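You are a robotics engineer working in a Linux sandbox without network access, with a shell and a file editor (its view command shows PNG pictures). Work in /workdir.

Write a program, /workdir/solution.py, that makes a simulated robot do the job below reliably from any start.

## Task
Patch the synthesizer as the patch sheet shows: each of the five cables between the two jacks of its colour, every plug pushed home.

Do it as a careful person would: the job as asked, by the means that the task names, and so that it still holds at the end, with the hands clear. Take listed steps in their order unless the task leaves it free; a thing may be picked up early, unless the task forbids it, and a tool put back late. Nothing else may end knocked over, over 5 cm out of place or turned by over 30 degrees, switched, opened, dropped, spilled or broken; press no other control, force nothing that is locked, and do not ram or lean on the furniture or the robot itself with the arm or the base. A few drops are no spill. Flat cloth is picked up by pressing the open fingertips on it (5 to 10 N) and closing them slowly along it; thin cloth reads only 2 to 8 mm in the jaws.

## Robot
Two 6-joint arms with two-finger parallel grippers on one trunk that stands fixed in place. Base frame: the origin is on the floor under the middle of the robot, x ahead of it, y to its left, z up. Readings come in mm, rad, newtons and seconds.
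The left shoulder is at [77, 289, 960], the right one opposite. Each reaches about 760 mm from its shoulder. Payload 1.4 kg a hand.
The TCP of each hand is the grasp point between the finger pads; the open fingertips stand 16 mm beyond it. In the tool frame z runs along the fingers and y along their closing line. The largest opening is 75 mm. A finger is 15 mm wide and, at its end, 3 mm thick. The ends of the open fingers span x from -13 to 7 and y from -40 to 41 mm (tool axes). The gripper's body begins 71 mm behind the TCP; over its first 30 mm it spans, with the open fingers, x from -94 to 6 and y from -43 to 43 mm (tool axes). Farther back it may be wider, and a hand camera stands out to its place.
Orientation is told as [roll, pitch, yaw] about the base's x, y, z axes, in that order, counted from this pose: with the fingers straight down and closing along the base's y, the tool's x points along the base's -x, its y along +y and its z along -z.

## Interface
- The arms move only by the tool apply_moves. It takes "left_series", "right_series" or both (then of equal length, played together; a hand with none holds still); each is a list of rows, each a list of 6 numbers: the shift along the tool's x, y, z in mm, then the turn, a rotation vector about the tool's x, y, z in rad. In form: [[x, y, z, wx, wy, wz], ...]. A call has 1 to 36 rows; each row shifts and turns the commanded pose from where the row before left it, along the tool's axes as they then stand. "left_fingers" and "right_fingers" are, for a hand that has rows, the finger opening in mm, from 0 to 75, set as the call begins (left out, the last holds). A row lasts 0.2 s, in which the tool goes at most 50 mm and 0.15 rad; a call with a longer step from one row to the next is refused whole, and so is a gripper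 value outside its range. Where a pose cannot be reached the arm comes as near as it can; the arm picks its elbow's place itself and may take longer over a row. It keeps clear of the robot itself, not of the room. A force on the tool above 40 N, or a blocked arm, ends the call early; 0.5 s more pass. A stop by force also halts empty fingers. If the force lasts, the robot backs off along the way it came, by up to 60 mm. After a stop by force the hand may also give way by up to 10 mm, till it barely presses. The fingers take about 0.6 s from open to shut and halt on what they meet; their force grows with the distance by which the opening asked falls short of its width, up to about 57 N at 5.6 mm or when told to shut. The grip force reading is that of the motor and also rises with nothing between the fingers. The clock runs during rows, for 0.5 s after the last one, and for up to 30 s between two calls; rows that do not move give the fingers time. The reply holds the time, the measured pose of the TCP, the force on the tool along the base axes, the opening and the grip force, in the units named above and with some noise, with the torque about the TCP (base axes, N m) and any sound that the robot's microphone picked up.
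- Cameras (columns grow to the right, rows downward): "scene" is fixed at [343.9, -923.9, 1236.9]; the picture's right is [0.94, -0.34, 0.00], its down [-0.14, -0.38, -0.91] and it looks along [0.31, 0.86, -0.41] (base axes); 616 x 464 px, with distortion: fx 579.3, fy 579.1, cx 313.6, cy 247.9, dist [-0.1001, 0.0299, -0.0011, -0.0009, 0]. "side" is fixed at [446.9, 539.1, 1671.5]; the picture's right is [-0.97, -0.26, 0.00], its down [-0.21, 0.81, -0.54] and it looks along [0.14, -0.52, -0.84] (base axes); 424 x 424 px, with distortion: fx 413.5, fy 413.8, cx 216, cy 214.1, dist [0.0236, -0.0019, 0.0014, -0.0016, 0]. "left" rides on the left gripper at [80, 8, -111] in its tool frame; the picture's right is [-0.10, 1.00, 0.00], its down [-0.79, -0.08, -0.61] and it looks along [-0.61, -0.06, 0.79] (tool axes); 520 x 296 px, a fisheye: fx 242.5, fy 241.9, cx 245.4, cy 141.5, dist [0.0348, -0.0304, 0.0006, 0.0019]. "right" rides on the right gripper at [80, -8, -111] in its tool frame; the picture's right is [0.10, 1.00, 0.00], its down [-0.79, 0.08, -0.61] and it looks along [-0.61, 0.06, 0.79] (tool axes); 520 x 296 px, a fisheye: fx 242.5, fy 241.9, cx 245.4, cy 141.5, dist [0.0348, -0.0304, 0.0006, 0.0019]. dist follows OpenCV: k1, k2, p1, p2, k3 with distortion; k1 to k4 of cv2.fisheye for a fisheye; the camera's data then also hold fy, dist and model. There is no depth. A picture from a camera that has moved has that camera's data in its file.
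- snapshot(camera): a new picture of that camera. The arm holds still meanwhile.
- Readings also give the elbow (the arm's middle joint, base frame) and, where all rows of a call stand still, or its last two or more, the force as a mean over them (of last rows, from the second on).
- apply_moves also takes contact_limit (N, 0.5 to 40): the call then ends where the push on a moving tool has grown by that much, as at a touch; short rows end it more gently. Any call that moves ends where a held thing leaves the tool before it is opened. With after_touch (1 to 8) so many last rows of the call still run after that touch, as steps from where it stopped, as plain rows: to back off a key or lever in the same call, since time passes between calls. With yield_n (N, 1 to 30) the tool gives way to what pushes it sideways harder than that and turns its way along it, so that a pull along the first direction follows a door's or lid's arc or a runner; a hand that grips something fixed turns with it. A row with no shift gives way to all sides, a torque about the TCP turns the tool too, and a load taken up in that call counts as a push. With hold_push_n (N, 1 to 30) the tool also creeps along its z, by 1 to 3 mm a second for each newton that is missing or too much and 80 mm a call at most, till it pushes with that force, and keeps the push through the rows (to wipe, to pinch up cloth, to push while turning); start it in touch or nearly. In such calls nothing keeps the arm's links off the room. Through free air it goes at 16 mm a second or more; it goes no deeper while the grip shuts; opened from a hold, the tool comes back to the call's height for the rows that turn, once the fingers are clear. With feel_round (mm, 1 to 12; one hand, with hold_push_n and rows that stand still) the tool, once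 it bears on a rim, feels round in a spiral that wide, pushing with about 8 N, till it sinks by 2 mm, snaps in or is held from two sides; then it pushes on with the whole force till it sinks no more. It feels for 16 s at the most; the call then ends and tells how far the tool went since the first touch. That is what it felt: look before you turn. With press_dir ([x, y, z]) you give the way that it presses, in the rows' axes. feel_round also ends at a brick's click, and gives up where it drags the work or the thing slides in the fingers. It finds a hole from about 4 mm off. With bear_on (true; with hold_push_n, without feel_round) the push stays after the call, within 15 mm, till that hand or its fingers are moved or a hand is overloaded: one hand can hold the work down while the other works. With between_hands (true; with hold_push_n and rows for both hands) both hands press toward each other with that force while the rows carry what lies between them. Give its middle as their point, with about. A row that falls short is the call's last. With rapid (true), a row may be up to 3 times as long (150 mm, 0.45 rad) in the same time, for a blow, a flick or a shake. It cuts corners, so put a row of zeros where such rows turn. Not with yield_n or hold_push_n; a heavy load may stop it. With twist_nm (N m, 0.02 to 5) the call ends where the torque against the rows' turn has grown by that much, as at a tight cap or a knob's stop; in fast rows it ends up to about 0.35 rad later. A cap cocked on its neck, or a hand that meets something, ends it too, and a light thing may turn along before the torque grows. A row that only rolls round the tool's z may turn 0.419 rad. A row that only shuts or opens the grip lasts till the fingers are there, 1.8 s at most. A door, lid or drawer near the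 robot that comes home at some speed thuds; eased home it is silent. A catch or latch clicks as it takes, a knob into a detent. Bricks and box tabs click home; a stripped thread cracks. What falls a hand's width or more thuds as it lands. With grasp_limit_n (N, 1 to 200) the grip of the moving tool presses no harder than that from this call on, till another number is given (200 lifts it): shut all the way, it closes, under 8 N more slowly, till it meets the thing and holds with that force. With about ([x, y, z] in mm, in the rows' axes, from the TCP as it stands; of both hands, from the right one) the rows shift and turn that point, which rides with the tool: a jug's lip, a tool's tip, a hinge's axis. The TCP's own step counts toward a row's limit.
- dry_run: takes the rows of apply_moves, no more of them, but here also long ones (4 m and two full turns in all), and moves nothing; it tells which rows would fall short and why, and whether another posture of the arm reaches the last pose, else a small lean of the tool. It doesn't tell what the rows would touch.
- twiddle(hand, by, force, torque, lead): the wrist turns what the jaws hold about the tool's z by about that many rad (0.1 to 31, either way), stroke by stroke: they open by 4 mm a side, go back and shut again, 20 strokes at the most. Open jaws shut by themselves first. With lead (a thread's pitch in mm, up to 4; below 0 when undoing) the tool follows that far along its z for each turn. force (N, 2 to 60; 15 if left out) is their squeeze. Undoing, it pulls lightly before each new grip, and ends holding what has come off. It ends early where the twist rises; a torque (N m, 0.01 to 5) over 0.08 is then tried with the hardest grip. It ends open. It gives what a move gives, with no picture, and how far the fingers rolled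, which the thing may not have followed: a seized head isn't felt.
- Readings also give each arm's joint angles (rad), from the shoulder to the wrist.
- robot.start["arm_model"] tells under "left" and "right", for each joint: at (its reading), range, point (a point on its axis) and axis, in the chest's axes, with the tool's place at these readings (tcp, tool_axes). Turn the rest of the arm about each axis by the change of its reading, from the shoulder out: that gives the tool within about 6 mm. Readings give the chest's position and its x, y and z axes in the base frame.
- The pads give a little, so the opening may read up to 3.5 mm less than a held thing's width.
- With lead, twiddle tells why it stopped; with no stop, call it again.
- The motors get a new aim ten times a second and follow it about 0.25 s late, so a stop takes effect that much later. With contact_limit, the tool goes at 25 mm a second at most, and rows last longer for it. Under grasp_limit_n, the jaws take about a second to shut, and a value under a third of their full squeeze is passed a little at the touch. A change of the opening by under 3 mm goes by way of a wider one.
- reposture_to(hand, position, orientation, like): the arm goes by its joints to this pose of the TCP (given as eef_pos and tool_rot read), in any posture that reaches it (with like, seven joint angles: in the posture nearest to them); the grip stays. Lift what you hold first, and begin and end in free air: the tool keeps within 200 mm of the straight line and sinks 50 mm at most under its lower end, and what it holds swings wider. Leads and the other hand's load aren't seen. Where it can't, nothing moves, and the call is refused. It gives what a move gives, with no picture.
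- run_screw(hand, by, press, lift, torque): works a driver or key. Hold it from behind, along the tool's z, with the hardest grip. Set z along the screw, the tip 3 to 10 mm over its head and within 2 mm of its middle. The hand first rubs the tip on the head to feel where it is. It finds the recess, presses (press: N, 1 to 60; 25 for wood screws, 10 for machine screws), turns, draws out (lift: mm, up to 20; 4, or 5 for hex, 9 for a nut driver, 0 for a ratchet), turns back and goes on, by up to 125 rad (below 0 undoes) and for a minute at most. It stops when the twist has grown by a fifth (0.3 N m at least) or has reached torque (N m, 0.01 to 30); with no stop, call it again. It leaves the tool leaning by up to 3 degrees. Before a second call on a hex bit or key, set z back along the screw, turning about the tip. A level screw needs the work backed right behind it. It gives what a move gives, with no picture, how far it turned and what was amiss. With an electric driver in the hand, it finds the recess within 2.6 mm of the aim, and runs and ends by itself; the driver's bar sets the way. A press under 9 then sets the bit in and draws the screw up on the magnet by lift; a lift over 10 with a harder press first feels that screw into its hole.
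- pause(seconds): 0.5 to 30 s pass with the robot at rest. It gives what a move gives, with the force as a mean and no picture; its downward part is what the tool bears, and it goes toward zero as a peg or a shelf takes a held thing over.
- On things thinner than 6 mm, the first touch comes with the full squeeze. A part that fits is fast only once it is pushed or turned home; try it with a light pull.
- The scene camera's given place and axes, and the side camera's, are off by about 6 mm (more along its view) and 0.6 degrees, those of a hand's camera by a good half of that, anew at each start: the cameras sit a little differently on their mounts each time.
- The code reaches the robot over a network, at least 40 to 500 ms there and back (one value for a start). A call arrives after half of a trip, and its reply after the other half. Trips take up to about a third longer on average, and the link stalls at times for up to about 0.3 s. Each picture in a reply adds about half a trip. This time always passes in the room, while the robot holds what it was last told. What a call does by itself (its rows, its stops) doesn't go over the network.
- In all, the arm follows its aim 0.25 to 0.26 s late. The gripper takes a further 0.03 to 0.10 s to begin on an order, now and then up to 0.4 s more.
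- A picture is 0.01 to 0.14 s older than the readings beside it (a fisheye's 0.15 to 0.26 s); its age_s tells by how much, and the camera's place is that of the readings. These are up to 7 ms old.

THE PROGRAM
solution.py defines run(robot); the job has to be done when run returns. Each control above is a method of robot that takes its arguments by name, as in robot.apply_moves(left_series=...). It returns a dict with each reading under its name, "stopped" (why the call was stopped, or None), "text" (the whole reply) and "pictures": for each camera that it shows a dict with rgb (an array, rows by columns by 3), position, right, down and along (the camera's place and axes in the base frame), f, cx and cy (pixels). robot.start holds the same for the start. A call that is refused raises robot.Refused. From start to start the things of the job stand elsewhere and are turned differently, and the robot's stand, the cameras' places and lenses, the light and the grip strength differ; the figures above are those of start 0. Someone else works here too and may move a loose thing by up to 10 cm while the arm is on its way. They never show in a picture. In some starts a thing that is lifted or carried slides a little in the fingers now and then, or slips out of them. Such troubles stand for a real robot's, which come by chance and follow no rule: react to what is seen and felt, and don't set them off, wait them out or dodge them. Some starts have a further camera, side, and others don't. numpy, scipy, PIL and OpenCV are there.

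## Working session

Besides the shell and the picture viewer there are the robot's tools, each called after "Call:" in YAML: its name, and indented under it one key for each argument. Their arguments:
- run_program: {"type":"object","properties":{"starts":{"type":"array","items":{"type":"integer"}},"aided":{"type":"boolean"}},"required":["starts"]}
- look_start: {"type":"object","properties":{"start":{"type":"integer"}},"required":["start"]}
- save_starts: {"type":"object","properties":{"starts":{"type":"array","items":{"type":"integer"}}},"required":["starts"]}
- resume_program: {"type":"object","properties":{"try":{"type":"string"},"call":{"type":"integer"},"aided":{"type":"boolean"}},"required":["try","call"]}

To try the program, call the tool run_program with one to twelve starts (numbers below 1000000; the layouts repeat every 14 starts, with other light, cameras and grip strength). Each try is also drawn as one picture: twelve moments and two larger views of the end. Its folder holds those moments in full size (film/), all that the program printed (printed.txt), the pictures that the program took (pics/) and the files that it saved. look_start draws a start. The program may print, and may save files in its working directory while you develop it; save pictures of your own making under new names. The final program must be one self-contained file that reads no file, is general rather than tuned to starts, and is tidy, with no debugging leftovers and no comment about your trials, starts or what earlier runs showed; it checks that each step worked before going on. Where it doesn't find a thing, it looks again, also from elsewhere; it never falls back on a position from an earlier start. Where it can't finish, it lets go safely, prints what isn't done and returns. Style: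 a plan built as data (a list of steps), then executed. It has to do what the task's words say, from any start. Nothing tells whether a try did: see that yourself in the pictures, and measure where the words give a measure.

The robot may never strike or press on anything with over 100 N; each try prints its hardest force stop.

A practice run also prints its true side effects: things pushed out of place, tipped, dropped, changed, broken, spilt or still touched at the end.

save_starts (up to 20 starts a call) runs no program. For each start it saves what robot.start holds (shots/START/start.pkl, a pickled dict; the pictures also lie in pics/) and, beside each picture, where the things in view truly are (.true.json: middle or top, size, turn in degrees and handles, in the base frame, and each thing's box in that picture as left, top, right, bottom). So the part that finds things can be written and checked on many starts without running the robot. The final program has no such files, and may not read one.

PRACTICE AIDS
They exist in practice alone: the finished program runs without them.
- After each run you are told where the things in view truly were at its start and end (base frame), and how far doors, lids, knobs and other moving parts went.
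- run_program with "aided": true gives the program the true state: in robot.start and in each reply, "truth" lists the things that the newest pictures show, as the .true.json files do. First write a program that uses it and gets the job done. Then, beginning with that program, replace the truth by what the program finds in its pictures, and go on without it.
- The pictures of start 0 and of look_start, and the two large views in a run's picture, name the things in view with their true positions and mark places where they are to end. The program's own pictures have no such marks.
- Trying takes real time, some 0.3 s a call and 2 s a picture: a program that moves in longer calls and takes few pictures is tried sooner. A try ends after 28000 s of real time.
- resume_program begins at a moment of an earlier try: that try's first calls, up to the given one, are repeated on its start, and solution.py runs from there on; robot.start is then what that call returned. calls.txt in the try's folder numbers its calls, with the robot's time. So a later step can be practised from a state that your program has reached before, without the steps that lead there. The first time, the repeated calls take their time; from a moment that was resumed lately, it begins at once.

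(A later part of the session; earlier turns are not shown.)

```bash
cd /workdir; cat src/z_run.py; cat src/c_arm.py
```

```text
# ---------------------------------------------------------------- the plan

Step = namedtuple("Step", "text action arguments")


def prepare(bench):
    """Find the synthesizer, calibrate both arms on it, see where the cables lie and read the sheet."""
    first_views = [bench.picture(name) for name in bench.fixed]
    bench.find_panel(first_views)
    for arm in bench.arms.values():
        bench.calibrate(arm)
    bench.settle_frames()
    views = bench.survey()
    return bench.read_sheet(first_views + views), views


def first_side(bench, places, behind, views):
    """The side (left is 1) to clear first: one much nearer its arm, or else that of the arm for the cable behind."""
    reach = {side: min((norm(bench.panel @ place - SHOULDER[hand]) for place in places if side * place[1] > 0), default=999)
             for side, hand in zip((1, -1), HANDS)}
    if abs(reach[1] - reach[-1]) > 90 or not behind:
        return min(reach, key=reach.get)
    touch = bench.choose_pinch(*bench.trace(behind[0], views))
    for plug in bench.lying[behind[0]]:
        touch = touch or bench.choose_grasp(plug, {})
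    return -1 if touch and touch.arm.hand == "right" else 1


def make_plan(bench, patch, views):
    """The cables beside the synthesizer, the inner ones first; one that lies behind it once there is room."""
    places = {colour: np.mean([bench.panel.inv() @ plug.middle for plug in bench.lying[colour]], 0)
              for colour in patch if bench.lying[colour]}
    behind = [colour for colour, place in places.items() if abs(place[1]) < CASE[1, 1]]
    beside = sorted((colour for colour in places if colour not in behind), key=lambda colour: abs(places[colour][1]))
    side = first_side(bench, [places[colour] for colour in beside], behind, views)
    first = [colour for colour in beside if side * places[colour][1] > 0] + behind
    plan = []
    for colour in dict.fromkeys(first + beside + list(patch)):
        outward = side if colour in first else -side
        for jack in sorted(patch[colour], key=lambda j: -outward * jack_place(j)[1] - 2.5 * PITCH * (j[0] == "OUT")):
            plan.append(Step(f"a {colour} plug into {jack[0]} jack {jack[1] + 1}", bench.plug_in, (colour, jack)))
    log("PLAN", [step.text for step in plan])  # DEV
    return plan


def carry_out(bench, plan, first=0):
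    for index, step in list(enumerate(plan))[first:]:
        checkpoint(bench, plan, index)  # DEV
        for _ in range(2):
            log("=========", step.text)  # DEV
            try:
                step.action(*step.arguments)
                break
            except Trouble as trouble:
                log("TROUBLE", trouble)  # DEV
                print(f"{step.text}: {trouble}")
                bench.recover(*step.arguments)


def run(robot):
    bench = Patcher(robot)
    try:
        plan = make_plan(bench, *prepare(bench))
        carry_out(bench, plan)
    except Trouble as trouble:
        print(trouble)
    bench.free_hands()

# ---------------------------------------------------------------- arms

# What is unknown about an arm: six joint offsets, the camera's seat (six numbers), the sag of three joints,
# and a shift of the whole arm.
ARM_SPREAD = np.r_[rad([.4, .4, .3, 3.2, 3.2, 3.2]), [3.] * 3, [rad(.35)] * 3, [rad(.35)] * 3, [2.5] * 3]
ZEROED_AT = np.array([0, .4, 1.5, np.pi - 1.9, 0, 0])  # the posture in which the offsets do not shift the tool
PLAY = np.diag([.6] * 3 + [rad(.2)] * 3) ** 2
STIFFNESS = 1000 * np.array([250., 400., 250., 14., 17., 17.])  # of the joints, in N mm a rad
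STILL = [0.] * 6


def tool_reading(reply, hand):
    turn = Rotation.from_euler("xyz", reply[hand + "_tool_rot"]).as_matrix()
    return Pose(reply[hand + "_eef_pos"], turn @ DOWN_POSE)


def sagged(q, errors):
    """The true joint angles behind the read ones."""
    lean = np.sin(np.cumsum(q[1:4]))
    load = np.array([lean @ [1, .7, .3], lean @ [0, .7, .3], lean[2]])
    return q + errors[:6] + np.r_[0, errors[12:15] * load, 0, 0]


def arm_shift(errors):
    wrist = np.r_[0, 0, 0, errors[3:6]]
    return forward("left", ZEROED_AT)[0].p - forward("left", ZEROED_AT + wrist)[0].p + errors[15:]


def between(a, b, step=35., turn=0.11):
    """Poses from a (left out) straight to b."""
    d = b.minus(a)
    n = max(1, int(np.ceil(max(norm(d[:3]) / step, norm(d[3:]) / turn))))
    return [a.nudged(d * (i + 1) / n) for i in range(n)]


class Arm:
    """One arm, moved in true poses: its joint errors are learnt from where its camera sees the panel."""

    def __init__(self, robot, hand, make_way):
        self.robot, self.hand, self.make_way = robot, hand, make_way
        self.sightings, self.heard = [], ""
        self.believe(np.zeros(len(ARM_SPREAD)))
        self.read(robot.start)
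        self.lens = View(hand, robot.start["pictures"][hand])
        self.mount = self.reading.inv() @ self.lens.given
        self.reset_command()

    def believe(self, errors):
        self.errors, self.shift = errors, arm_shift(errors)

    def read(self, reply):
        hand = self.hand
        self.angles = j = [float(angle) for angle in reply[hand + "_joint angles"]]
        mirror = -1 if hand == "left" else 1
        self.q = np.array([mirror * j[0], j[1], j[3], j[4], mirror * (np.pi / 2 - j[5]), mirror * j[6]])
        self.reading = tool_reading(reply, hand)
        self.force = np.array(reply[hand + "_ft_force"], float)
        self.opening = reply[hand + "_gripper_width"]

    def reset_command(self):
        """Make the place where the hand is its command, from which the next rows count."""
        self.command = self.reading
        turn = Rotation.from_matrix(self.reading.R @ DOWN_POSE.T).as_euler("xyz")
        with contextlib.suppress(self.robot.Refused):
            self.read(self.robot.reposture_to(hand=self.hand, position=self.reading.p.tolist(),
                                              orientation=turn.tolist(), like=self.angles))

    def true_pose(self, q, reading, errors, shift):
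        return (forward(self.hand, sagged(q, errors))[0] @ forward(self.hand, q)[0].inv() @ reading).shifted(shift)

    @property
    def pose(self):
        return self.true_pose(self.q, self.reading, self.errors, self.shift)

    @property
    def aim(self):
        """The true pose that the present command stands for."""
        return self.true_pose(self.q, self.command, self.errors, self.shift)

    @property
    def camera(self):
        """The camera's pose in the tool frame."""
        return self.mount.nudged(self.errors[6:12])

    def joints(self, pose, spare=3., margin=0.03):
        """The joint readings that put the tool at this true pose; None where it is out of reach."""
        model, left_over = inverse(self.hand, pose.shifted(-self.shift))
        if model is None or left_over < spare:
            return None
        real, left_over = inverse(self.hand, pose)
        if left_over < spare or not within_range(real, margin):
            return None
        q = 2 * model - sagged(model, self.errors)
        q += model - sagged(q, self.errors)
        return q if within_range(q, margin) and q[2] > 0.24 + 3 * margin else None

    def misfit(self, errors, drift=Pose()):
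        """How far the pictures disagree with these errors, in units of their uncertainty, if the panel drifts so."""
        camera, shift = self.mount.nudged(errors[6:12]), arm_shift(errors)
        return np.concatenate([errors / ARM_SPREAD] + [
            weight @ ((drift @ panel).inv() @ self.true_pose(q, reading, errors, shift) @ camera).minus(seen)
            for q, reading, panel, seen, weight in self.sightings])

    def add_sighting(self, panel, seen, info):
        """Learn from a picture that was taken from the pose seen in the panel frame."""
        weight = np.linalg.cholesky(np.linalg.inv(np.linalg.inv(info + 1e-4 * np.eye(6)) + PLAY)).T
        self.sightings = self.sightings[:6] + self.sightings[6:][-14:] + [[self.q, self.reading, panel, seen, weight]]
        self.believe(ARM_SPREAD * least_squares(lambda z: self.misfit(z * ARM_SPREAD), self.errors / ARM_SPREAD,
                                                loss="soft_l1", f_scale=2, max_nfev=4).x)

    def rows(self, commands):
        """The rows that lead from the present command through these."""
        return [[float(v) for v in np.r_[(b.p - a.p) @ a.R, rotvec(a.R.T @ b.R)]]
                for a, b in zip([self.command] + commands, commands)]

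    def commands(self, poses):
        """The commands, a row apart, that take the tool through these true poses."""
        commands = [self.command]
        for pose in poses:
            q = self.joints(pose, -3, -.02)
            if q is None:
                raise Trouble(f"the {self.hand} arm cannot reach its way")
            commands += between(commands[-1], forward(self.hand, q)[0], 48, 0.145)
        return commands[1:]

    def objection(self, poses):
        """What the robot itself has against this way; empty if nothing."""
        commands = self.commands(poses)
        try:
            text = self.robot.dry_run(**{self.hand + "_series": self.rows(commands[::-1 - len(commands) // 36][::-1])})["text"]
        except self.robot.Refused:
            return ""
        return text if "fall short" in text else ""

    def play(self, poses, fingers=None, rest=1):
        """Go through these true poses, a row each, and stand still for some more."""
        if poses:
            self.make_way(self, poses)
        commands = self.commands(poses)
        rows = self.rows(commands) + [STILL] * rest
        grip = {} if fingers is None else {self.hand + "_fingers": float(fingers)}
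        for first in range(0, len(rows), 36):
            try:
                reply = self.robot.apply_moves(**{self.hand + "_series": rows[first:first + 36]}, **grip)
            except self.robot.Refused as refusal:
                self.reset_command()
                raise Trouble(f"a move was refused: {refusal}")
            self.read(reply)
            self.heard += " ".join(line for line in reply["text"].splitlines() if line.startswith("heard"))
            log(f"  {self.hand} t={reply['t']} rows={len(rows)} at={self.pose.p} err={self.reading.p - ([self.command] + commands)[-1].p} F={self.force} w={self.opening} {grip} {reply['stopped'] or ''}")  # DEV
            if reply["stopped"] or "out of reach" in reply["text"]:
                self.reset_command()
                raise Trouble(f"the {self.hand} arm was stopped: {reply['stopped'] or 'out of reach'}")
        self.command = commands[-1] if commands else self.command

    def line(self, target, step=35., **options):
        self.play(between(self.aim, target, step), **options)

    def grip(self, opening):
        self.play([], fingers=opening, rest=5)

    def approach(self, target, way, tolerance, trim=0.):
        """Come to a pose, always along the same way, till it is met. Gives the shift that the command needs."""
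        for _ in range(3):
            lead_in = between(self.aim, target.shifted(trim + 12 * way), 15)
            self.play(lead_in + [target.shifted(trim + d * way) for d in (8, 5, 2, 0)], rest=2)
            error = target.p - self.pose.p
            trim = trim + .8 * error
            if norm(error - way * (error @ way)) < tolerance:
                break
        return trim

    def pressing(self, pose, point, force):
        """The pose to command so that the soft joints, at this pose, press a point of the tool straight down."""
        q = inverse(self.hand, pose)[0]
        if q is None:
            raise Trouble(f"the {self.hand} arm cannot reach its way")
        heights = [(forward(self.hand, q + d)[0] @ point)[2] for d in np.vstack([np.zeros(6), 1e-4 * np.eye(6)])]
        bend = -force * (np.array(heights[1:]) - heights[0]) / 1e-4 / STIFFNESS
        poses = (forward(self.hand, q + share * bend)[0] for share in (1, .7, .4))
        return next((bent for bent in poses if self.joints(bent, 0, 0) is not None), pose)
```

```bash
cd /workdir; sed -n 1,260p src/g_work.py
```

```text
# ---------------------------------------------------------------- the work

# Places round the synthesizer to look at for loose plugs (panel frame).
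ZONES = np.array([[-30, 280, -45], [-30, -280, -45], [175, -20, -45], [0, 0, 10], [-105, 0, -45],
                  [130, 260, -45], [130, -260, -45]])
# Where a sheet that stands behind the mat has its drawing.
SHEET = np.array([[400 + z / 2, y, z] for y in range(-240, 241, 60) for z in (20, 100, 180)])
HANGING = 370.  # how high a plug is lifted for its whole cable to follow
# How a held plug may differ from what is expected: shifts along its axes, then its axis toward its x and y.
HOLD_SPREAD = np.array([3, 2.5, 5, .15, .03])
# Where the pin is tried, one try after the other (mm from the jack's middle).
PROBES = ((0, 0, 0), (0, 0, 0), (-1.3, 0, 0), (0, 1.3, 0), (0, -1.3, 0), (1.3, 0, 0))


def differs(eyes, spot, views):
    """From 0 to 1, how much a look from these eyes adds to the earlier looks at the spot."""
    angles = [np.arccos(np.clip(unit(eyes - spot) @ unit(view.pose.p - spot), -1, 1)) for view in views]
    return np.min([np.ones(len(eyes))] + [(angle / rad(45)) ** 2 for angle in angles], 0)


class Patcher(Planner):
    """Finds, takes and seats plugs."""

    def __init__(self, robot):
        super().__init__(robot)
        self.lying = {colour: [] for colour in COLOURS}  # where loose plugs were last seen
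        self.pushed = set()  # the jacks whose plugs were found home
        self.held = None  # the held plug's pose in the tool frame

    # -- finding

    def look_at(self, spot, views):
        """Add a picture of a spot on the table to these views, from a new direction."""
        earlier = [view for view in views if self.in_sight(view, spot[None])[0] and norm(view.pose.p - spot) < 380]

        def worth(eyes, jacks):
            steepness = np.minimum(unit(eyes - spot)[:, 2] / .7, 1) ** 2
            return differs(eyes, spot, earlier) * steepness * (1 + np.minimum(jacks, 6) / 8) / np.maximum(norm(eyes - spot), 230)

        view = self.view_from_best(self.arms.values(), spot, worth)
        if view:
            views.append(view)

    def sheet_views(self):
        """Pictures in which the patch sheet may show: from the fixed cameras, then from the hands."""
        for arm in self.arms.values():
            self.park(arm)
        yield from map(self.picture, self.fixed)
        for y, arm in itertools.product((0, 100, -100, 200, -200), self.arms.values()):
            poses = [self.panel @ Pose([x, y, z], tool_axes(rad(yaw), rad(tilt))) for x, z, yaw, tilt in itertools.product(
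                (40, -40, -120), (130, 200), range(-60, 61, 10), (45, 60, 75))]
            poses = [pose for pose in poses if self.can_take(arm, pose, 12, 10, .1) and min(self.clearance(arm, pose, 12)) > 40]
            poses.sort(key=lambda pose: -in_open_view(arm.lens, arm.lens.project(self.panel @ SHEET, pose @ arm.camera), 8).sum())
            self.park(self.other(arm))
            path = poses and self.route(arm, poses[0], 12)
            if path:
                arm.play(path, rest=2)
                yield self.picture(arm.hand)

    def read_sheet(self, views):
        """The two jacks of each colour."""
        patch = next(filter(None, map(read_drawing, itertools.chain(views, self.sheet_views()))), None)
        if patch is None:
            raise Trouble("the patch sheet cannot be read")
        return patch

    def survey(self):
        views = []
        for spot in self.panel @ ZONES[[0, 2, 1]]:
            for _ in range(2):
                self.look_at(spot, views)
        for colour in COLOURS:
            self.lying[colour] = self.loose_plugs(views, colour)
            check_lying(self, colour, self.lying[colour])  # DEV
        for colour in COLOURS:
            if not self.lying[colour]:
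                with contextlib.suppress(Trouble):
                    self.locate(colour)
        return views

    def locate(self, colour):
        """Look for a colour's loose plugs: where they were last seen, then all round. Gives the pictures."""
        spots, views = list(self.panel @ ZONES), []
        if self.lying[colour]:
            last = np.mean([plug.middle for plug in self.lying[colour]], 0)
            spots = [last] + sorted(spots, key=lambda spot: norm(spot - last))
        for spot in spots:
            for _ in range(2):
                self.look_at(spot, views)
            plugs = self.loose_plugs(views[-6:], colour)
            doubtful = [plug for plug in plugs if plug.evidence < 1.25]
            if doubtful:
                self.look_at(doubtful[0].middle, views)
                plugs = self.loose_plugs(views[-6:], colour)
            plugs = [plug for plug in plugs if plug.evidence > 1.1]
            check_lying(self, colour, plugs)  # DEV
            if plugs:
                self.lying[colour] = plugs
                return views[-6:]
        raise Trouble(f"no loose {colour} plug is in sight")

    def trace(self, colour, views):
        """Points along a loose cable, its direction at each, and about how far each is from its middle."""
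        ends = [plug.middle for plug in self.lying[colour]]
        for least in (1, 2):
            points, tangents = self.cable_on_mat(views, colour, least)
            from_ends = cdist(points, ends).min(1)
            if least == 1 and len(points):
                for _ in range(2):
                    self.look_at(points[from_ends.argmax()], views)
        log("trace", len(points), len(points) and (from_ends.max(), self.panel.inv() @ points[from_ends.argmax()]))  # DEV
        return points, tangents, max(from_ends.max(initial=0), 130) - from_ends

    def in_the_way(self, plug):
        """Points on the other loose plugs."""
        return np.array([other.at(s) for plugs in self.lying.values() for other in plugs
                         if norm(other.middle - plug.middle) > 10 for s in (PIN, MIDDLE, PIN + BODY)])

    def stages_for(self, colour, seating, start):
        """The places to lay a plug of this colour, clear of the other cables, and where its other end is seated."""
        anchor = next((self.panel @ jack_place(jack) for jack in self.seated if self.seated[jack] == colour), None)
        others = np.array([plug.at(s) for other in COLOURS if other != colour
                           for plug in self.lying[other] for s in range(0, 200, 40)])
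        return self.stages(seating, start, anchor, others), anchor

    # -- taking and laying down

    def refit(self, grasp, colour):
        """The grasp, corrected by a look from the hand that hovers over the plug."""
        before = grasp.plug
        view = self.picture(grasp.arm.hand)
        view.doubt = .3

        def prior(plug):
            return np.r_[(plug.middle - before.middle) / [3, 3, 1], (plug.back - before.back) / [.15, .15, .05]]

        windows = [Window(view, colour, self.panel, before.middle)]
        plug = fit_plug(windows, before, prior)
        evidence = plug_evidence(windows, plug)
        log(f"refit by {plug.middle - before.middle} turn {np.degrees(wrap(azimuth(plug.back) - azimuth(before.back))):.0f} evidence {evidence:.2f} {windows[0].agreement(plug)}")  # DEV
        if evidence < 0:
            raise Trouble("the plug is no longer where it was seen")
        refitted = grasp.again(plug)
        fits = evidence > .3 and self.can_take(grasp.arm, refitted.tool, grasp.opening, 0, 0) and refitted.hover()
        return refitted if fits else grasp

    def set_down(self, touch, force):
        """Bring the hand from its hover to a touch. Gives the shift that the command needs there."""
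        arm, hover = touch.arm, touch.hover()
        near = touch.tool.nudged(.2 * hover.minus(touch.tool))
        arm.line(near, step=10, rest=2)
        trim = .7 * (near.p - arm.pose.p) * [1, 1, 0]
        if arm.joints(touch.tool.shifted(trim - 2 * UP), 0, 0) is None:
            trim = np.zeros(3)
        target = touch.tool.shifted(trim)
        if touch.height < 1.5:
            target = arm.pressing(target.shifted(-2 * UP), [0, 0, 16], force)
        arm.line(target, step=4, rest=2)
        log("set down off by", arm.pose.minus(touch.tool) * [1, 1, 1, 57, 57, 57])  # DEV
        return trim

    def take(self, grasp, colour):
        """Pick a plug up."""
        arm = grasp.arm
        self.park(self.other(arm))
        self.travel(arm, grasp.hover(), fingers=grasp.opening)
        grasp = self.refit(grasp, colour)
        self.set_down(grasp, 3)
        arm.grip(0)
        if not 7 < arm.opening < 14:
            opening = arm.opening
            self.let_go(arm, grasp.opening, grasp.hover())
            raise Trouble(f"the plug's body is not in the jaws (they read {opening:.1f} mm)")
        self.holder, self.held = arm, grasp.held
        arm.line(grasp.hover(), step=15, rest=2)
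        check_hand(self, arm, colour, grasp.held)  # DEV
        self.check_grip()

    def check_grip(self):
        if not 7 < self.holder.opening < 14:
            raise Trouble("the plug has slipped")

    def let_go(self, arm, opening, backoff):
        arm.grip(opening)
        self.holder = self.held = None
        arm.line(backoff, step=12)

    def lay(self, colour, seating):
        """Lay the held plug down where it is easy to take; a cable with both ends loose comes along whole."""
        arm, tip, back = self.holder, self.held.p, self.held.R[:, 2]
        stages, anchor = self.stages_for(colour, seating, arm.pose.p)
        lay = self.choose_lay(arm, np.arctan2(-back[0], -back[2]), stages)
        if lay is None:
            raise Trouble("there is no good place to lay the plug down")
        if anchor is None:
            aside = np.cross(UP, lay.plug.back)
            aside *= np.sign(aside @ (lay.point - self.panel.p))
            for pose, height in ((arm.pose, HANGING + self.mat - arm.pose.p[2]), (lay.tool.shifted(55 * aside), HANGING),
                                 (lay.tool.shifted(50 * aside + 120 * lay.plug.back), HANGING / 2)):
                self.travel(arm, self.raised(arm, pose, height, 12), load=tip)
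                film(self)  # DEV
        self.travel(arm, lay.hover(), load=tip)
        self.check_grip()
        self.set_down(lay, 1)
        self.let_go(arm, NARROW, lay.hover())
        self.lying[colour] = [lay.plug]
        film(self)  # DEV

    def lay_by_the_middle(self, pinch, colour, seating):
        """Lift a loose cable by its middle and lay it out where its plugs are easy to take. Tells whether it could."""
        arm = pinch.arm
        lane = self.choose_lane(pinch, self.stages_for(colour, seating, pinch.tool.p)[0])
        if lane is None:
            return False
        plug, path = lane
        self.park(self.other(arm))
        self.travel(arm, pinch.hover(), fingers=pinch.opening)
        self.set_down(pinch, 4)
        arm.grip(0)
        self.holder = arm
        arm.line(pinch.hover(), step=10, rest=2)
        film(self, arm)  # DEV
        if arm.opening < .4:
            raise Trouble("the fingertips missed the cable")
        for pose in (pinch.tool, path[0]):
            self.travel(arm, self.raised(arm, pose, HANGING_LEG + 100 + self.mat - pose.p[2], 0))
            film(self)  # DEV
        self.lying[colour] = [plug]
        arm.line(path[0], step=15, rest=12)
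        film(self)  # DEV
        arm.play([pose for a, b in zip(path, path[1:]) for pose in between(a, b, 15)], rest=2)
        film(self)  # DEV
        self.let_go(arm, WIDE, Touch(self, arm, path[-1], WIDE).hover())
        film(self)  # DEV
        return True

    def drag(self, path):
        """Slide the shut fingertips over the mat, and a cable with them."""
        arm = path[0].arm
        self.park(self.other(arm))
        self.travel(arm, path[0].hover(), fingers=0)
        trim = self.set_down(path[0], 2)
        film(self, arm)  # DEV
        arm.play([arm.pressing(touch.tool.shifted(trim - 2 * UP), [0, 0, 16], 2) for touch in path[1:]], rest=2)
        film(self, arm)  # DEV
        arm.line(path[-1].tool.shifted(25 * UP), step=8)

    def fetch(self, colour, jack):
        """Get a plug of this colour into a hand so that it can go into the jack."""
        for _ in range(6):
            views = self.locate(colour)
            seating, place = self.seating_costs(jack), self.panel @ jack_place(jack)
            grasps = [self.choose_grasp(plug, seating, self.in_the_way(plug)) for plug in self.lying[colour]]
            grasp = min(filter(None, grasps), key=lambda g: g.cost + norm(g.point - place) / 25, default=None)
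            if grasp and grasp.direct:
                self.take(grasp, colour)
                self.lying[colour] = [plug for plug in self.lying[colour] if plug is not grasp.plug] or [grasp.plug]
                return
```

```bash
cd /workdir; sed -n 261,501p src/g_work.py
```

```text
            if colour not in self.seated.values():
                points, tangents, off_middle = self.trace(colour, views)
                pinch = self.choose_pinch(points, tangents, off_middle)
                if pinch and self.lay_by_the_middle(pinch, colour, seating):
                    continue
                path = None if pinch or grasp and grasp.bite > 4 else self.choose_drag(points, off_middle)
                if path:
                    self.drag(path)
                    continue
            if grasp is None:
                raise Trouble(f"no hand gets at the {colour} plug")
            self.take(grasp, colour)
            self.lay(colour, seating)
        raise Trouble("the plug cannot be brought into a good grasp")

    # -- seating

    def watch(self, arm, spot, views):
        """A picture of a spot just over the panel from this arm, as much from the side as the others allow."""
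        def worth(eyes, jacks):
            way = unit(eyes - spot)
            value = differs(eyes, spot, views) * np.minimum(jacks, 8) * (jacks > 4) * norm(way[:, :2]) ** 2
            if self.holder:
                value *= .3 + abs(way @ self.holder.pose.R[:, 1])
            return value * np.clip((way[:, 2] - .15) / .2, 0, 1) / norm(eyes - spot)

        return self.view_from_best([arm], spot, worth)

    def fit_hold(self, colour, view, outlines, spread):
        """Fit the held plug to a new picture and to earlier outlines. Gives the outlines that show it."""
        self.check_grip()
        if view is None or view.doubt > 1.5:
            return outlines
        tried = outlines + [Outline(view, colour, self.holder.pose, self.held)]
        held, shown = fit_upright(tried, self.held, FINGERS_FROM + 6, spread)
        axis = held.R[:, 2]  # DEV
        log(f"hold {held.p} was {self.held.p} lean {np.degrees(np.arctan2(-axis[0], -axis[2])):.1f} side {np.degrees(axis[1]):.1f} {shown} from {self.panel.inv() @ view.pose.p}")  # DEV
        if not shown[-1]:
            return outlines
        self.held = held
        check_hand(self, self.holder, colour, held, False)  # DEV
        return list(itertools.compress(tried, shown))

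    def measure_hold(self, colour):
        """Find how the plug sits in the hand, from two looks of the other. Gives the outlines."""
        arm, views, outlines = self.holder, [], []
        for _ in range(4):
            view = self.watch(self.other(arm), arm.pose @ self.held @ [0, 0, PIN + 2], views)
            views += [view] if view else []
            outlines = self.fit_hold(colour, view, outlines, HOLD_SPREAD)
            if len(outlines) > 1:
                break
        if not outlines:
            raise Trouble("the plug does not show in the hand")
        return outlines

    def line_up(self, colour, mouth, outlines):
        """Bring the pin just over the jack, as the other hand's camera sees it. Gives the shift that the command needs."""
        arm, trim = self.holder, 0.
        for _ in range(3):
            trim = arm.approach(mouth.shifted(5 * UP) @ self.held.inv(), UP, .6, trim)
            before = self.held
            self.fit_hold(colour, self.look(self.other(arm)), outlines[:-1], HOLD_SPREAD / 2)
            if norm(((arm.pose @ self.held.p) - (arm.pose @ before.p))[:2]) < .6:
                break
        return trim

    def enter(self, colour, mouth, trim):
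        """Let the pin down into the jack, lightly. Tells whether it is in."""
        arm = self.holder
        tool = (mouth @ self.held.inv()).shifted(trim)
        arm.play([arm.pressing(tool.shifted(h * UP), self.held.p, max(-h / 2.5, 0)) for h in (3, 1, -1, -3, -5, -7)], rest=3)
        log("enter tip", arm.pose @ self.held.p - mouth.p, arm.force)  # DEV
        if (arm.pose @ self.held.p - mouth.p)[2] > -1.5:
            return False
        before = self.held
        self.fit_hold(colour, self.look(self.other(arm)), [], np.array([.7, .7, 3, .03, .01]))
        depth, self.held = -(arm.pose @ self.held.p - mouth.p)[2], before
        log("seen depth", depth)  # DEV
        return depth > 2.5

    def grip_steeper(self, mouth):
        """Take a new hold of the plug that stands in the jack if the hand's camera would else meet the table."""
        arm = self.holder
        if self.clearance(arm, mouth.shifted(HOME * UP) @ self.held.inv(), NARROW)[1] > 7:
            return mouth
        upright = Pose(mouth.p, rot([0, 0, azimuth(mouth.R[:, 0])]))
        plug = Pose(arm.pose @ self.held.p, upright.R)
        for held in (in_hand(rad(lean)) for lean in (65, 70, 75)):
            if all(self.can_take(arm, plug.shifted(h * UP) @ held.inv(), NARROW, 5, .08) for h in (0, HOME - ENTERED)):
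                arm.line(arm.pose, rest=2)
                arm.grip(16)
                arm.line(plug @ held.inv(), step=4, rest=2)
                arm.line((plug @ held.inv()).shifted(.7 * (plug.p - arm.pose @ held.p)), rest=2)
                arm.grip(0)
                self.held = held
                log("regrip", arm.pose @ held.p - plug.p)  # DEV
                self.check_grip()
                return upright
        return mouth

    def push_home(self, mouth):
        """Push straight down, harder and harder, till the plug snaps in."""
        arm, held = self.holder, self.held
        entered = arm.pose @ held.p

        def at(height):
            return Pose([*entered[:2], mouth.p[2] + height], mouth.R) @ held.inv()

        arm.heard = ""
        for force in range(5, 27, 3):
            depth = max((arm.pose @ held.p - mouth.p)[2] - 1.5, HOME - 3)
            arm.line(arm.pressing(at(depth), held.p, force), rest=3)
            log("push", force, "tip", arm.pose @ held.p - mouth.p, arm.force, arm.heard)  # DEV
            if "snap" in arm.heard or (force > 13 and depth > -7) or norm(arm.force) > min(force + 10, 27):
                break
        arm.line(at(max((arm.pose @ held.p - mouth.p)[2], HOME)), rest=2)
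        return "snap" in arm.heard

    def withdraw(self):
        """Let go of a plug that stands in a jack."""
        arm = self.holder
        self.let_go(arm, NARROW, self.raised(arm, arm.pose @ Pose([0, 0, -22]), 6, NARROW))
        arm.line(self.raised(arm, arm.pose @ Pose([0, 0, -15]), 55, NARROW), step=20)

    def insert(self, colour, jack):
        """Carry the held plug to its jack and push it in. Tells whether it snapped."""
        arm, slants = self.holder, rad([0, -2, 2, -4, 4, -6, 6])
        for probe in PROBES:
            seat = self.seat_for(arm, self.held, jack, slants=slants)
            if seat is None:
                raise Trouble("the plug sits too badly in the hand to reach its jack")
            log("mouth turn", np.degrees(seat.turn), seat.cost)  # DEV
            over = seat.mouth.shifted(16 * UP) @ self.held.inv()
            if norm(over.p - arm.pose.p) > 25 or norm(over.minus(arm.pose)[3:]) > .3:
                self.park(self.other(arm))
                self.travel(arm, over.shifted(24 * UP), load=self.held.p)
            arm.line(over, step=8, rest=3)
            outlines = self.measure_hold(colour)
            measured = self.seat_for(arm, self.held, jack, seat.turn + rad([0, -7.5, 7.5]), slants)
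            if measured is None or norm(measured.mouth.p - seat.mouth.p) > 5:
                continue
            mouth = measured.mouth.shifted(measured.mouth.R @ probe)
            if self.enter(colour, mouth, self.line_up(colour, mouth, outlines)):
                snapped = self.push_home(self.grip_steeper(mouth))
                self.withdraw()
                return snapped
            arm.line(arm.pose.shifted(12 * UP), step=6)
        raise Trouble("the pin does not find the jack")

    def gap_at(self, views, jack, colour):
        """How far the plug in a jack stands from home, and the evidence that there is one."""
        place, fits = self.panel @ jack_place(jack), []

        def prior(plug):
            return np.r_[(plug.tip - place)[:2] / .4, (plug.tip[2] - place[2] - HOME) / 8, plug.back[:2] / .05]

        windows = [Window(view, colour, self.panel, place + 18 * UP) for view in views]
        for gap in (0, 6):
            plug = fit_plug(windows, Plug(place + (HOME + MIDDLE + gap) * UP, UP), prior)
            fits.append((plug_evidence(windows, plug), plug.tip[2] - place[2] - HOME))
        evidence, gap = max(fits)
        log(f"gap {jack} {gap:.1f} evidence {evidence:.2f} of {len(views)}")  # DEV
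        check_seat(self, jack, colour)  # DEV
        return gap, evidence

    def inspect(self, arm, jack, colour, views):
        """How far the plug in a jack stands from home; None if there is none. New pictures are added to views."""
        for _ in range(3):
            if views:
                gap, evidence = self.gap_at(views, jack, colour)
                if evidence > .5:
                    return gap
            view = self.watch(arm, self.panel @ jack_place(jack) + 8 * UP, views)
            views += [view] if view else []
        return None

    def push_again(self, jack, gap):
        """Take hold of a plug that stands in its jack, and push it home. Gives the arm and whether it snapped."""
        colour = self.seated.pop(jack)
        seating = self.seating_costs(jack)
        hand, lean = min(seating, key=seating.get, default=(None, None))
        seat = hand and self.seat_for(self.arms[hand], in_hand(rad(lean)), jack)
        self.seated[jack] = colour
        if seat is None:
            raise Trouble("no hand gets at the plug")
        arm, held = self.arms[hand], in_hand(rad(lean))
        tool = seat.mouth.shifted((HOME + gap) * UP) @ held.inv()
        self.park(self.other(arm))
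        self.travel(arm, self.raised(arm, tool @ Pose([0, 0, -30]), 40, NARROW), fingers=NARROW + 2)
        arm.approach(tool, -tool.R[:, 2], 1.5)
        arm.grip(0)
        self.holder, self.held = arm, held
        snapped = arm.opening > 7 and self.push_home(seat.mouth)
        self.withdraw()
        return arm, snapped

    def plug_in(self, colour, jack):
        """One try at getting a plug of this colour home in this jack."""
        arm, snapped = self.arms["left"], False
        if jack not in self.seated:
            self.fetch(colour, jack)
            arm = self.holder
            snapped = self.insert(colour, jack)
            self.seated[jack] = colour
        for _ in range(3):
            watcher = self.other(arm)
            gap = self.inspect(watcher, jack, colour, [self.look(watcher)])
            if gap is None and not snapped:
                del self.seated[jack]
                raise Trouble("the plug does not stand in its jack")
            if gap is None or gap < (3 if snapped else 1.5):
                self.pushed.add(jack)
                if list(self.seated.values()).count(colour) == 2:
                    self.lying[colour] = []
                return
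            arm, snapped = self.push_again(jack, gap)
        raise Trouble("the plug does not go home")

    def recover(self, colour, jack):
        """After a step has failed: lay down what a hand holds, and take both hands out of the way."""
        arm = self.holder
        if arm and self.held and 7 < arm.opening < 14 and jack not in self.seated:
            with contextlib.suppress(Trouble):
                self.park(self.other(arm))
                self.lay(colour, self.seating_costs(jack))
        if self.holder:
            below = np.r_[arm.pose.p[:2], self.ground(arm.pose.p)]
            self.lying[colour] = self.lying[colour][:1] + [Plug(below, UP)]
        self.free_hands()

    def free_hands(self):
        arm = self.holder
        if arm:
            with contextlib.suppress(Trouble):
                arm.line(arm.pose, rest=1)
                self.let_go(arm, WIDE, self.raised(arm, arm.pose @ Pose([0, 0, -20]), 20, WIDE))
            self.holder = self.held = None
        for arm in 2 * list(self.arms.values()):
            with contextlib.suppress(Trouble):
                self.park(arm)
```

```bash
cd /workdir; cat src/d_world.py
```

```text
# ---------------------------------------------------------------- the room

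PIN, BODY, RELIEF = 14., 24., 10.
MIDDLE, PLUG_LENGTH = PIN + BODY / 2, PIN + BODY + RELIEF
PLUG_RADIUS, PIN_RADIUS, CABLE_RADIUS = 6., 1.75, 2.
HOME, ENTERED = -13.5, -8.  # the heights of a pin's tip over the panel: pushed home, and just standing by itself

# Boxes in the panel frame; then the robot's own trunk in the base frame.
CASE = np.array([[-75., -172., -PANEL_HEIGHT], [79., 172., 3.]])
KNOBS = np.array([[42., -132., 0.], [68., 132., 17.]])
MAT, MAT_THICKNESS = np.array([[-95., -400.], [260., 400.]]), 6.
BEYOND_MAT = np.array([[[270., -600., -60.], [600., 600., 200.]], [[120., 420., -60.], [600., 700., 50.]],
                       [[120., -700., -60.], [600., -420., 50.]]])
TRUNK = np.array([[[-150., -432., 795.], [172., 432., 860.]], [[10., 255., 860.], [110., 345., 1000.]],
                  [[10., -345., 860.], [110., -255., 1000.]]])


def box_distance(points, box):
    off = np.maximum(box[0] - points, points - box[1])
    return norm(np.maximum(off, 0)) + np.minimum(off.max(-1), 0)


def box_crossed(box, start, ends):
    """Whether the line from the start to each end passes through the box."""
    way = np.where(abs(ends - start) < 1e-9, 1e-9, ends - start)
    crossings = np.array([(corner - start) / way for corner in box])
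    enter, leave = crossings.min(0).max(-1), crossings.max(0).min(-1)
    return (enter < leave) & (enter < 1) & (leave > 0)


def seated_box(jack):
    return jack_place(jack) + np.array([[-6.5, -6.5, 0], [6.5, 6.5, BODY + RELIEF / 2]])


def loop_box(jack):
    """The room that the cable of a seated plug takes."""
    return jack_place(jack) + np.array([[-25., -35., -200.], [100., 35., 165.]])


@functools.lru_cache(maxsize=200)
def hand_shape(hand, opening):
    """Points that span the hand (tool frame), their radii, and which of them are fingertips."""
    fingers = np.concatenate([finger_corners(side, opening) for side in (-1, 1)], 1)
    fingers = np.concatenate([fingers, np.linspace(fingers[0], fingers[1], 5)[1:-1], fingers[1:3].mean(0)[None]])
    fingers = fingers.reshape(-1, 3)
    body = list(itertools.product((-94, -44, 6), (-43, 0, 43), (-71, -101)))
    stick = np.linspace([80, 8 if hand == "left" else -8, -121], [0, 0, -121], 5)
    wrist = [[-44, 0, z] for z in (-130, -165, -200)]
    points = np.concatenate([fingers, body, stick, wrist])
    radii = np.r_[np.zeros(len(fingers) + len(body)), 15, [6] * 4, 30, 34, 38]
    return points, radii, points[:, 2] > -30


def arm_shape(arm, q, opening):
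    """Balls that cover the whole arm in the base frame, from the shoulder out."""
    tool, joints = forward(arm.hand, sagged(q, arm.errors))
    tool, joints = tool.shifted(arm.shift), joints + np.outer([0, .5, 1, 1], arm.shift)
    points, radii, _ = hand_shape(arm.hand, round(opening))
    links = np.concatenate([np.linspace(a, b, 6) for a, b in zip(joints[:-1], joints[1:])])
    return np.concatenate([links, tool @ points]), np.r_[[42] * len(links), radii + 4]


def in_open_view(lens, pixels, margin):
    """Whether these pixels of a hand's camera lie inside its picture and clear of its own narrow fingers."""
    u, v = pixels[..., 0] - lens.c[0], pixels[..., 1] - lens.c[1]
    inside = (v > margin - lens.c[1]) & (np.hypot(u, v) < lens.f[0] - margin) & (v < lens.c[1] - margin)
    return inside & (v < -32 - margin + np.maximum(abs(u) - 30, 0) * 1.2)


class Bench:
    """What is known about the workplace, and the means to look and to travel in it."""

    def __init__(self, robot):
        self.robot = robot
        self.arms = {hand: Arm(robot, hand, self.make_way) for hand in HANDS}
        self.fixed = [name for name in robot.start["pictures"] if name not in HANDS]
        self.face = Face()
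        self.panel, self.calibrated = None, False
        self.seated = {}  # the colour in each jack that holds a plug
        self.holder = None  # the arm that holds a plug

    def other(self, arm):
        return self.arms[HANDS[arm.hand == "left"]]

    @property
    def mat(self):
        return self.panel.p[2] - PANEL_HEIGHT

    # -- looking

    def picture(self, name):
        """A new picture, a hand's posed by its arm."""
        view = View(name, self.robot.snapshot(camera=name)["pictures"][name])
        if name in HANDS:
            view.pose = self.arms[name].pose @ self.arms[name].camera
        for arm in self.arms.values():
            view.hide_hand(arm.pose, arm.opening, 6 if arm.hand == name else 4)
        dump(view, self)  # DEV
        return view

    def search_panel(self, view):
        """Look for the panel all over the picture: its pose in the base frame, or None."""
        middle = Pose([480, 0, SHOULDER["left"][2] - 170])
        turns = rad(np.arange(-90, 91, 5))
        _, pose = self.face.search(view, middle.inv() @ view.pose, 320, turns, (.84, .92, 1, 1.09, 1.2), 4.)
        _, pose = self.face.search(view, pose, 30, rad(np.arange(-4, 5, 2)), (.96, 1, 1.04))
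        found = self.face.register(view, pose, (25, .02 if view.name in self.fixed else .1))
        log("search", view.name, found and len(found[2]))  # DEV
        if found is None or len(found[2]) < 8:
            return None
        panel = view.pose @ found[0].inv()
        return Pose(panel.p, rot([0, 0, azimuth(panel.R[:, 0])]))

    def find_panel(self, views):
        for view in itertools.chain(views, map(self.picture, HANDS)):
            self.panel = self.search_panel(view)
            if self.panel:
                return
        raise Trouble("the synthesizer is not in sight")

    def look(self, arm):
        """A hand's picture, posed by the panel if that is in view. It shows also if the synthesizer has been moved."""
        view = self.picture(arm.hand)
        guess, found = self.panel.inv() @ view.pose, None

        def drift():
            """Where the picture puts the panel, against where it is thought to be: along the table, and otherwise."""
            d = (view.pose @ found[0].inv()).minus(self.panel)
            return max(norm(d[:2]), 150 * abs(d[5])), max(abs(d[2]), 150 * norm(d[3:5]))

        if self.calibrated:
            found = self.face.register(view, guess, (3, .02))
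        if found is None or max(drift()) > 5:
            found = None
            if in_open_view(view, view.project(self.panel @ JACK_PLACES), 10).sum() > 5:
                margin, turns, scales = (120, range(-30, 31, 3), [1]) if self.calibrated else (60, range(-12, 13, 3), (.9, 1, 1.1))
                _, guess = self.face.search(view, guess, margin, rad(turns), scales)
                found = self.face.register(view, guess, (15, .1), (16, 10, 6, 3, 3))
            if found and self.calibrated and max(drift()) > 5:
                log("DRIFT", drift(), len(found[2]))  # DEV
                if len(found[2]) < 16 or drift()[1] > 7:
                    return view
                if drift()[0] > 6:
                    moved = view.pose @ found[0].inv()
                    self.panel = Pose([*moved.p[:2], self.panel.p[2]], rot([0, 0, azimuth(moved.R[:, 0])]))
        log("look", arm.hand, found and (len(found[2]), (view.pose @ found[0].inv()).minus(self.panel) * [1, 1, 1, 57.3, 57.3, 57.3]))  # DEV
        if found:
            seen, info, points = found
            view.pose, view.doubt = self.panel @ seen, max(.6, 12 / (len(points) + 3))
            if len(points) >= (30 if self.face.learnt else 10) and not self.seated and not self.holder:
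                self.face.learn(view, seen)
            if len(points) >= 10:
                arm.add_sighting(self.panel, seen, info)
        return view

    def settle_frames(self):
        """Fit the panel's place together with both arms' errors."""
        arms, n = list(self.arms.values()), len(ARM_SPREAD)

        def drift(z):
            return self.panel.nudged(np.r_[20 * z[:3], 0, 0, .04 * z[3]]) @ self.panel.inv()

        def misfit(z):
            return np.concatenate([z[:4]] + [arm.misfit(z[4 + i * n:4 + (i + 1) * n] * ARM_SPREAD, drift(z))
                                             for i, arm in enumerate(arms)])

        start = np.concatenate([np.zeros(4)] + [arm.errors / ARM_SPREAD for arm in arms])
        z = least_squares(misfit, start, loss="soft_l1", f_scale=2, max_nfev=15).x
        log("rms", np.std(misfit(z)))  # DEV
        shift = drift(z)
        for i, arm in enumerate(arms):
            arm.believe(z[4 + i * n:4 + (i + 1) * n] * ARM_SPREAD)
            for sighting in arm.sightings:
                sighting[2] = shift @ sighting[2]
            log("errors", arm.hand, np.degrees(arm.errors[:6]), arm.errors[6:9], np.degrees(arm.errors[9:15]), arm.errors[15:], arm.shift)  # DEV
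        self.panel, self.calibrated = shift @ self.panel, True
        log("panel", self.panel.p, np.degrees(azimuth(self.panel.R[:, 0])), "TRUE", true_panel(self) and true_panel(self).p)  # DEV

    # -- room to move

    def clearance(self, arm, pose, opening):
        """How far the fingertips stay from the things on the table, and the rest of the hand from the table too."""
        points, radii, tips = hand_shape(arm.hand, round(opening))
        local = self.panel.inv() @ pose @ points
        boxes = np.array([CASE, KNOBS, *BEYOND_MAT, *map(seated_box, self.seated)])
        gap = box_distance(local[:, None], boxes.swapaxes(0, 1)).min(1)
        height = local[:, 2] + PANEL_HEIGHT + MAT_THICKNESS * (local[:, 0] < MAT[0, 0] - 12)
        return gap[tips].min(), (np.minimum(gap, height) - radii)[~tips].min()

    def off_loops(self, arm, pose, opening):
        """How far the hand stays from the cables that stand up from the panel."""
        points, radii, _ = hand_shape(arm.hand, round(opening))
        local = self.panel.inv() @ pose @ points
        return min([(box_distance(local, loop_box(jack)) - radii).min() for jack in self.seated], default=99.)

    def off_trunk(self, arm, q, opening):
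        balls, radii = (part[9:] for part in arm_shape(arm, q, opening))
        return (box_distance(balls[:, None], TRUNK.swapaxes(0, 1)).min(1) - radii).min()

    def off_other_arm(self, arm, q, opening):
        other = self.other(arm)
        (mine, r), (theirs, s) = arm_shape(arm, q, opening), arm_shape(other, other.q, other.opening)
        return (cdist(mine, theirs) - r[:, None] - s).min()

    def can_take(self, arm, pose, opening, spare=3., margin=.03):
        """Whether the arm reaches this pose clear of the trunk."""
        q = arm.joints(pose, spare, margin)
        return q is not None and self.off_trunk(arm, q, opening) > 4

    def raised(self, arm, pose, height, opening):
        """A pose so much higher, pitched up or drawn in as far as the arm needs it."""
        outward = heading(azimuth(pose.p - SHOULDER[arm.hand]))
        for pitch, back in itertools.product((0, .15, .3, .5, .8), (0, 30, -30, 60, 100)):
            tried = Pose(pose.p + height * UP - back * outward, rot(pitch * np.cross(outward, UP)) @ pose.R)
            if self.can_take(arm, tried, opening):
                return tried
        return pose

    def route(self, arm, target, opening, load=None):
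        """Poses that lead to the target clear of everything: straight, by the joints, over the top or round the front."""
        start = arm.aim

        def by_joints(a, b):
            qa, qb = (inverse(arm.hand, pose)[0] for pose in (a, b))
            if qa is None or qb is None:
                return between(a, b)
            n = int(max(abs(qb - qa).max() / .08, len(between(a, b))))
            return [forward(arm.hand, q)[0] for q in np.linspace(qa, qb, n + 2)[1:]]

        def gaps(pose):
            points = self.panel.inv() @ pose @ np.array([[0, 0, 16], [0, 0, 16] if load is None else load])
            over_plugs = box_distance(points, CASE + [[0, 0, 0], [0, 0, 45 if self.seated else 15]]).min()
            return np.array([min(*self.clearance(arm, pose, opening), points[:, 2].min() + PANEL_HEIGHT),
                             over_plugs + 10, self.off_loops(arm, pose, opening) + 15])

        def brushing(path):
            """How much too near the path comes to the standing cables; None if it is not free."""
            worst = 0.
            for pose in path[len(path) // 2:] + path[:len(path) // 2]:
                q = arm.joints(pose, 0.5, 0.01)
                if q is None or self.off_trunk(arm, q, opening) < 0 or self.off_other_arm(arm, q, opening) < 12:
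                    return None
                short = np.min([[25] * 3] + [g - 2 + .35 * norm(pose.p - p) for p, g in ends], 0) - gaps(pose)
                if short[:2].max() > 0:
                    return None
                worst = max(worst, short[2])
            return worst

        def via(pose, rise, front):
            return self.raised(arm, pose.shifted(-front * self.panel.R[:, 0]), rise, opening) if rise else pose

        ends, found = [(pose.p, gaps(pose)) for pose in (start, target)], []
        detours = [(0, 0), (50, 0), (100, 0), (160, 0)] + [(15, 45), (15, 90), (70, 110), (220, 0)] * bool(self.seated)
        firsts, lasts = ([(norm(d), via(pose, *d)) for d in detours] for pose in (start, target))
        for (length, a), (more, b) in sorted(itertools.product(firsts, lasts), key=lambda pair: pair[0][0] + pair[1][0]):
            for middle in (between, by_joints):
                path = (between(start, a) if length else []) + middle(a, b) + (between(b, target) if more else [])
                worst = brushing(path)
                if worst == 0 and not arm.objection(path):
                    return path
                if worst:
                    found.append((worst + (length + more) / 20, path))
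        found = [path for _, path in sorted(found, key=lambda f: f[0])[:8]]
        log("brushing route", len(found))  # DEV
        return next((path for path in found if not arm.objection(path)), None)

    def travel(self, arm, target, fingers=None, load=None):
        path = self.route(arm, target, arm.opening if fingers is None else fingers, load)
        if path is None:
            raise Trouble(f"the {arm.hand} arm finds no free way")
        arm.play(path, fingers, rest=2)
        if norm(arm.reading.p - arm.command.p) > 25:
            arm.reset_command()
            raise Trouble(f"something holds the {arm.hand} arm back")

    def make_way(self, arm, poses):
        """Park the other arm if it is idle and stands in this one's way."""
        other = self.other(arm)
        if other is not self.holder and self.off_other_arm(arm, arm.q, 20) < 110 and "other arm" in arm.objection(poses):
            self.park(other)

    def park(self, arm):
        side = 1 if arm.hand == "left" else -1
        place = Pose([320, side * 460, self.panel.p[2] + 190], tool_axes(side * .4, 0))
        if norm(arm.pose.p - place.p) > 40:
            self.travel(arm, place)

    # -- places to look from

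    def viewpoints(self, arm, spot, worth):
        """Poses of this arm that show a spot, the best first.

        worth(eyes, jacks) rates the camera's places, given how many jacks each has in view.
        """
        outward, options = azimuth(spot - SHOULDER[arm.hand]), []
        places = np.array(list(itertools.product(range(-210, 121, 30), range(-210, 211, 30), (60, 100, 140, 190))), float)
        places += [spot[0], spot[1], self.panel.p[2]]
        over_case = box_distance(self.panel.inv() @ places * [1, 1, 0], CASE) < 40
        places = places[~over_case | (places[:, 2] > self.panel.p[2] + 80)]
        jacks, start = self.panel @ JACK_PLACES, self.panel.inv() @ spot
        screens = [CASE - [[0, 0, 0], [0, 0, 4]]] + [seated_box(jack) for jack in self.seated]
        screens = [box for box in screens if box_distance(start, box) > 0]
        for yaw, tilt in itertools.product(outward + rad(np.arange(-75, 76, 15)), rad([-15, 0, 15, 30, 45])):
            axes = tool_axes(yaw, tilt)
            eyes, turn = places + axes @ arm.camera.p, axes @ arm.camera.R
            seen = in_open_view(arm.lens, arm.lens.lens((spot - eyes) @ turn), 35)
            tools, eyes = places[seen], eyes[seen]
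            shown = in_open_view(arm.lens, arm.lens.lens((jacks - eyes[:, None]) @ turn), 15).sum(1)
            screened = sum(box_crossed(box, start, self.panel.inv() @ eyes) for box in screens)
            values = worth(eyes, shown) * .2 ** screened
            options += [(values[i], Pose(tools[i], axes)) for i in np.flatnonzero(values > 0)]
        for value, pose in sorted(options, key=lambda option: -option[0]):
            if (self.off_loops(arm, pose, 10) > 15 and self.can_take(arm, pose, 10, 10, .1)
                    and min(self.clearance(arm, pose, 10)) > 35):
                yield value, pose

    def sees_past_holder(self, arm, camera, spot):
        """Whether the hand that holds a plug leaves the spot and enough of the panel in this camera's view."""
        points = np.vstack([spot, self.panel @ JACK_PLACES])
        lines = self.holder.pose.inv() @ np.linspace(points, camera.p, 60)
        shown = in_open_view(arm.lens, arm.lens.project(points, camera), 15) & ~inside_hand(lines, 12, 2).any(0)
        return shown[0] and shown.sum() > 5

    def view_from_best(self, arms, spot, worth):
        """Take one of these arms to the best place to look at the spot from, and look."""
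        options = heapq.merge(*[zip(self.viewpoints(arm, spot, worth), itertools.repeat(arm)) for arm in arms],
                              key=lambda option: -option[0][0])
        tries = 0
        for (_, pose), arm in options:
            if not self.holder:
                self.park(self.other(arm))
            elif not self.sees_past_holder(arm, pose @ arm.camera, spot):
                continue
            if self.off_other_arm(arm, arm.joints(pose), 10) > 35:
                path = self.route(arm, pose, 10)
                if path:
                    arm.play(path, 0 if arm.opening > 12 else None, rest=2)
                    return self.look(arm)
                tries += 1
                if tries > 15:
                    break
        return None

    def calibrate(self, arm):
        """Show the panel to the hand's camera from postures that differ as much as they can."""
        jacks, options, visited = self.panel @ JACK_PLACES, [], []
        for x, y, z, yaw, tilt in itertools.product(
                (-130, -80, -30, 20), range(-180, 181, 60), (85, 120), range(-80, 81, 40), (-5, 15, 35, 55)):
            pose = self.panel @ Pose([x, y, z], tool_axes(rad(yaw), rad(tilt)))
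            camera = pose @ arm.camera
            shown = in_open_view(arm.lens, arm.lens.project(jacks, camera), 22)
            fineness = (shown * (camera.p[2] - jacks[:, 2]) / norm(jacks - camera.p) ** 2).sum()
            if (shown.sum() >= 9 and fineness > .018 and self.can_take(arm, pose, 12, 25, .17)
                    and min(self.clearance(arm, pose, 12)) > 45):
                options.append((pose, arm.joints(pose), shown.sum(), fineness))
        self.park(self.other(arm))
        while options and len(arm.sightings) < 5 and len(visited) < 9:
            if arm.sightings:
                options.sort(key=lambda o: min(norm(o[1] - q) for q in visited) * (o[2] * o[3]) ** .5)
            else:
                options.sort(key=lambda o: o[2] + 60 * o[3])
            pose, q, *_ = options.pop()
            path = self.route(arm, pose, 12)
            if path:
                visited.append(q)
                arm.play(path, 0, rest=2)
                self.look(arm)
        if len(arm.sightings) < 3:
            raise Trouble(f"the {arm.hand} camera cannot make out the panel")
```

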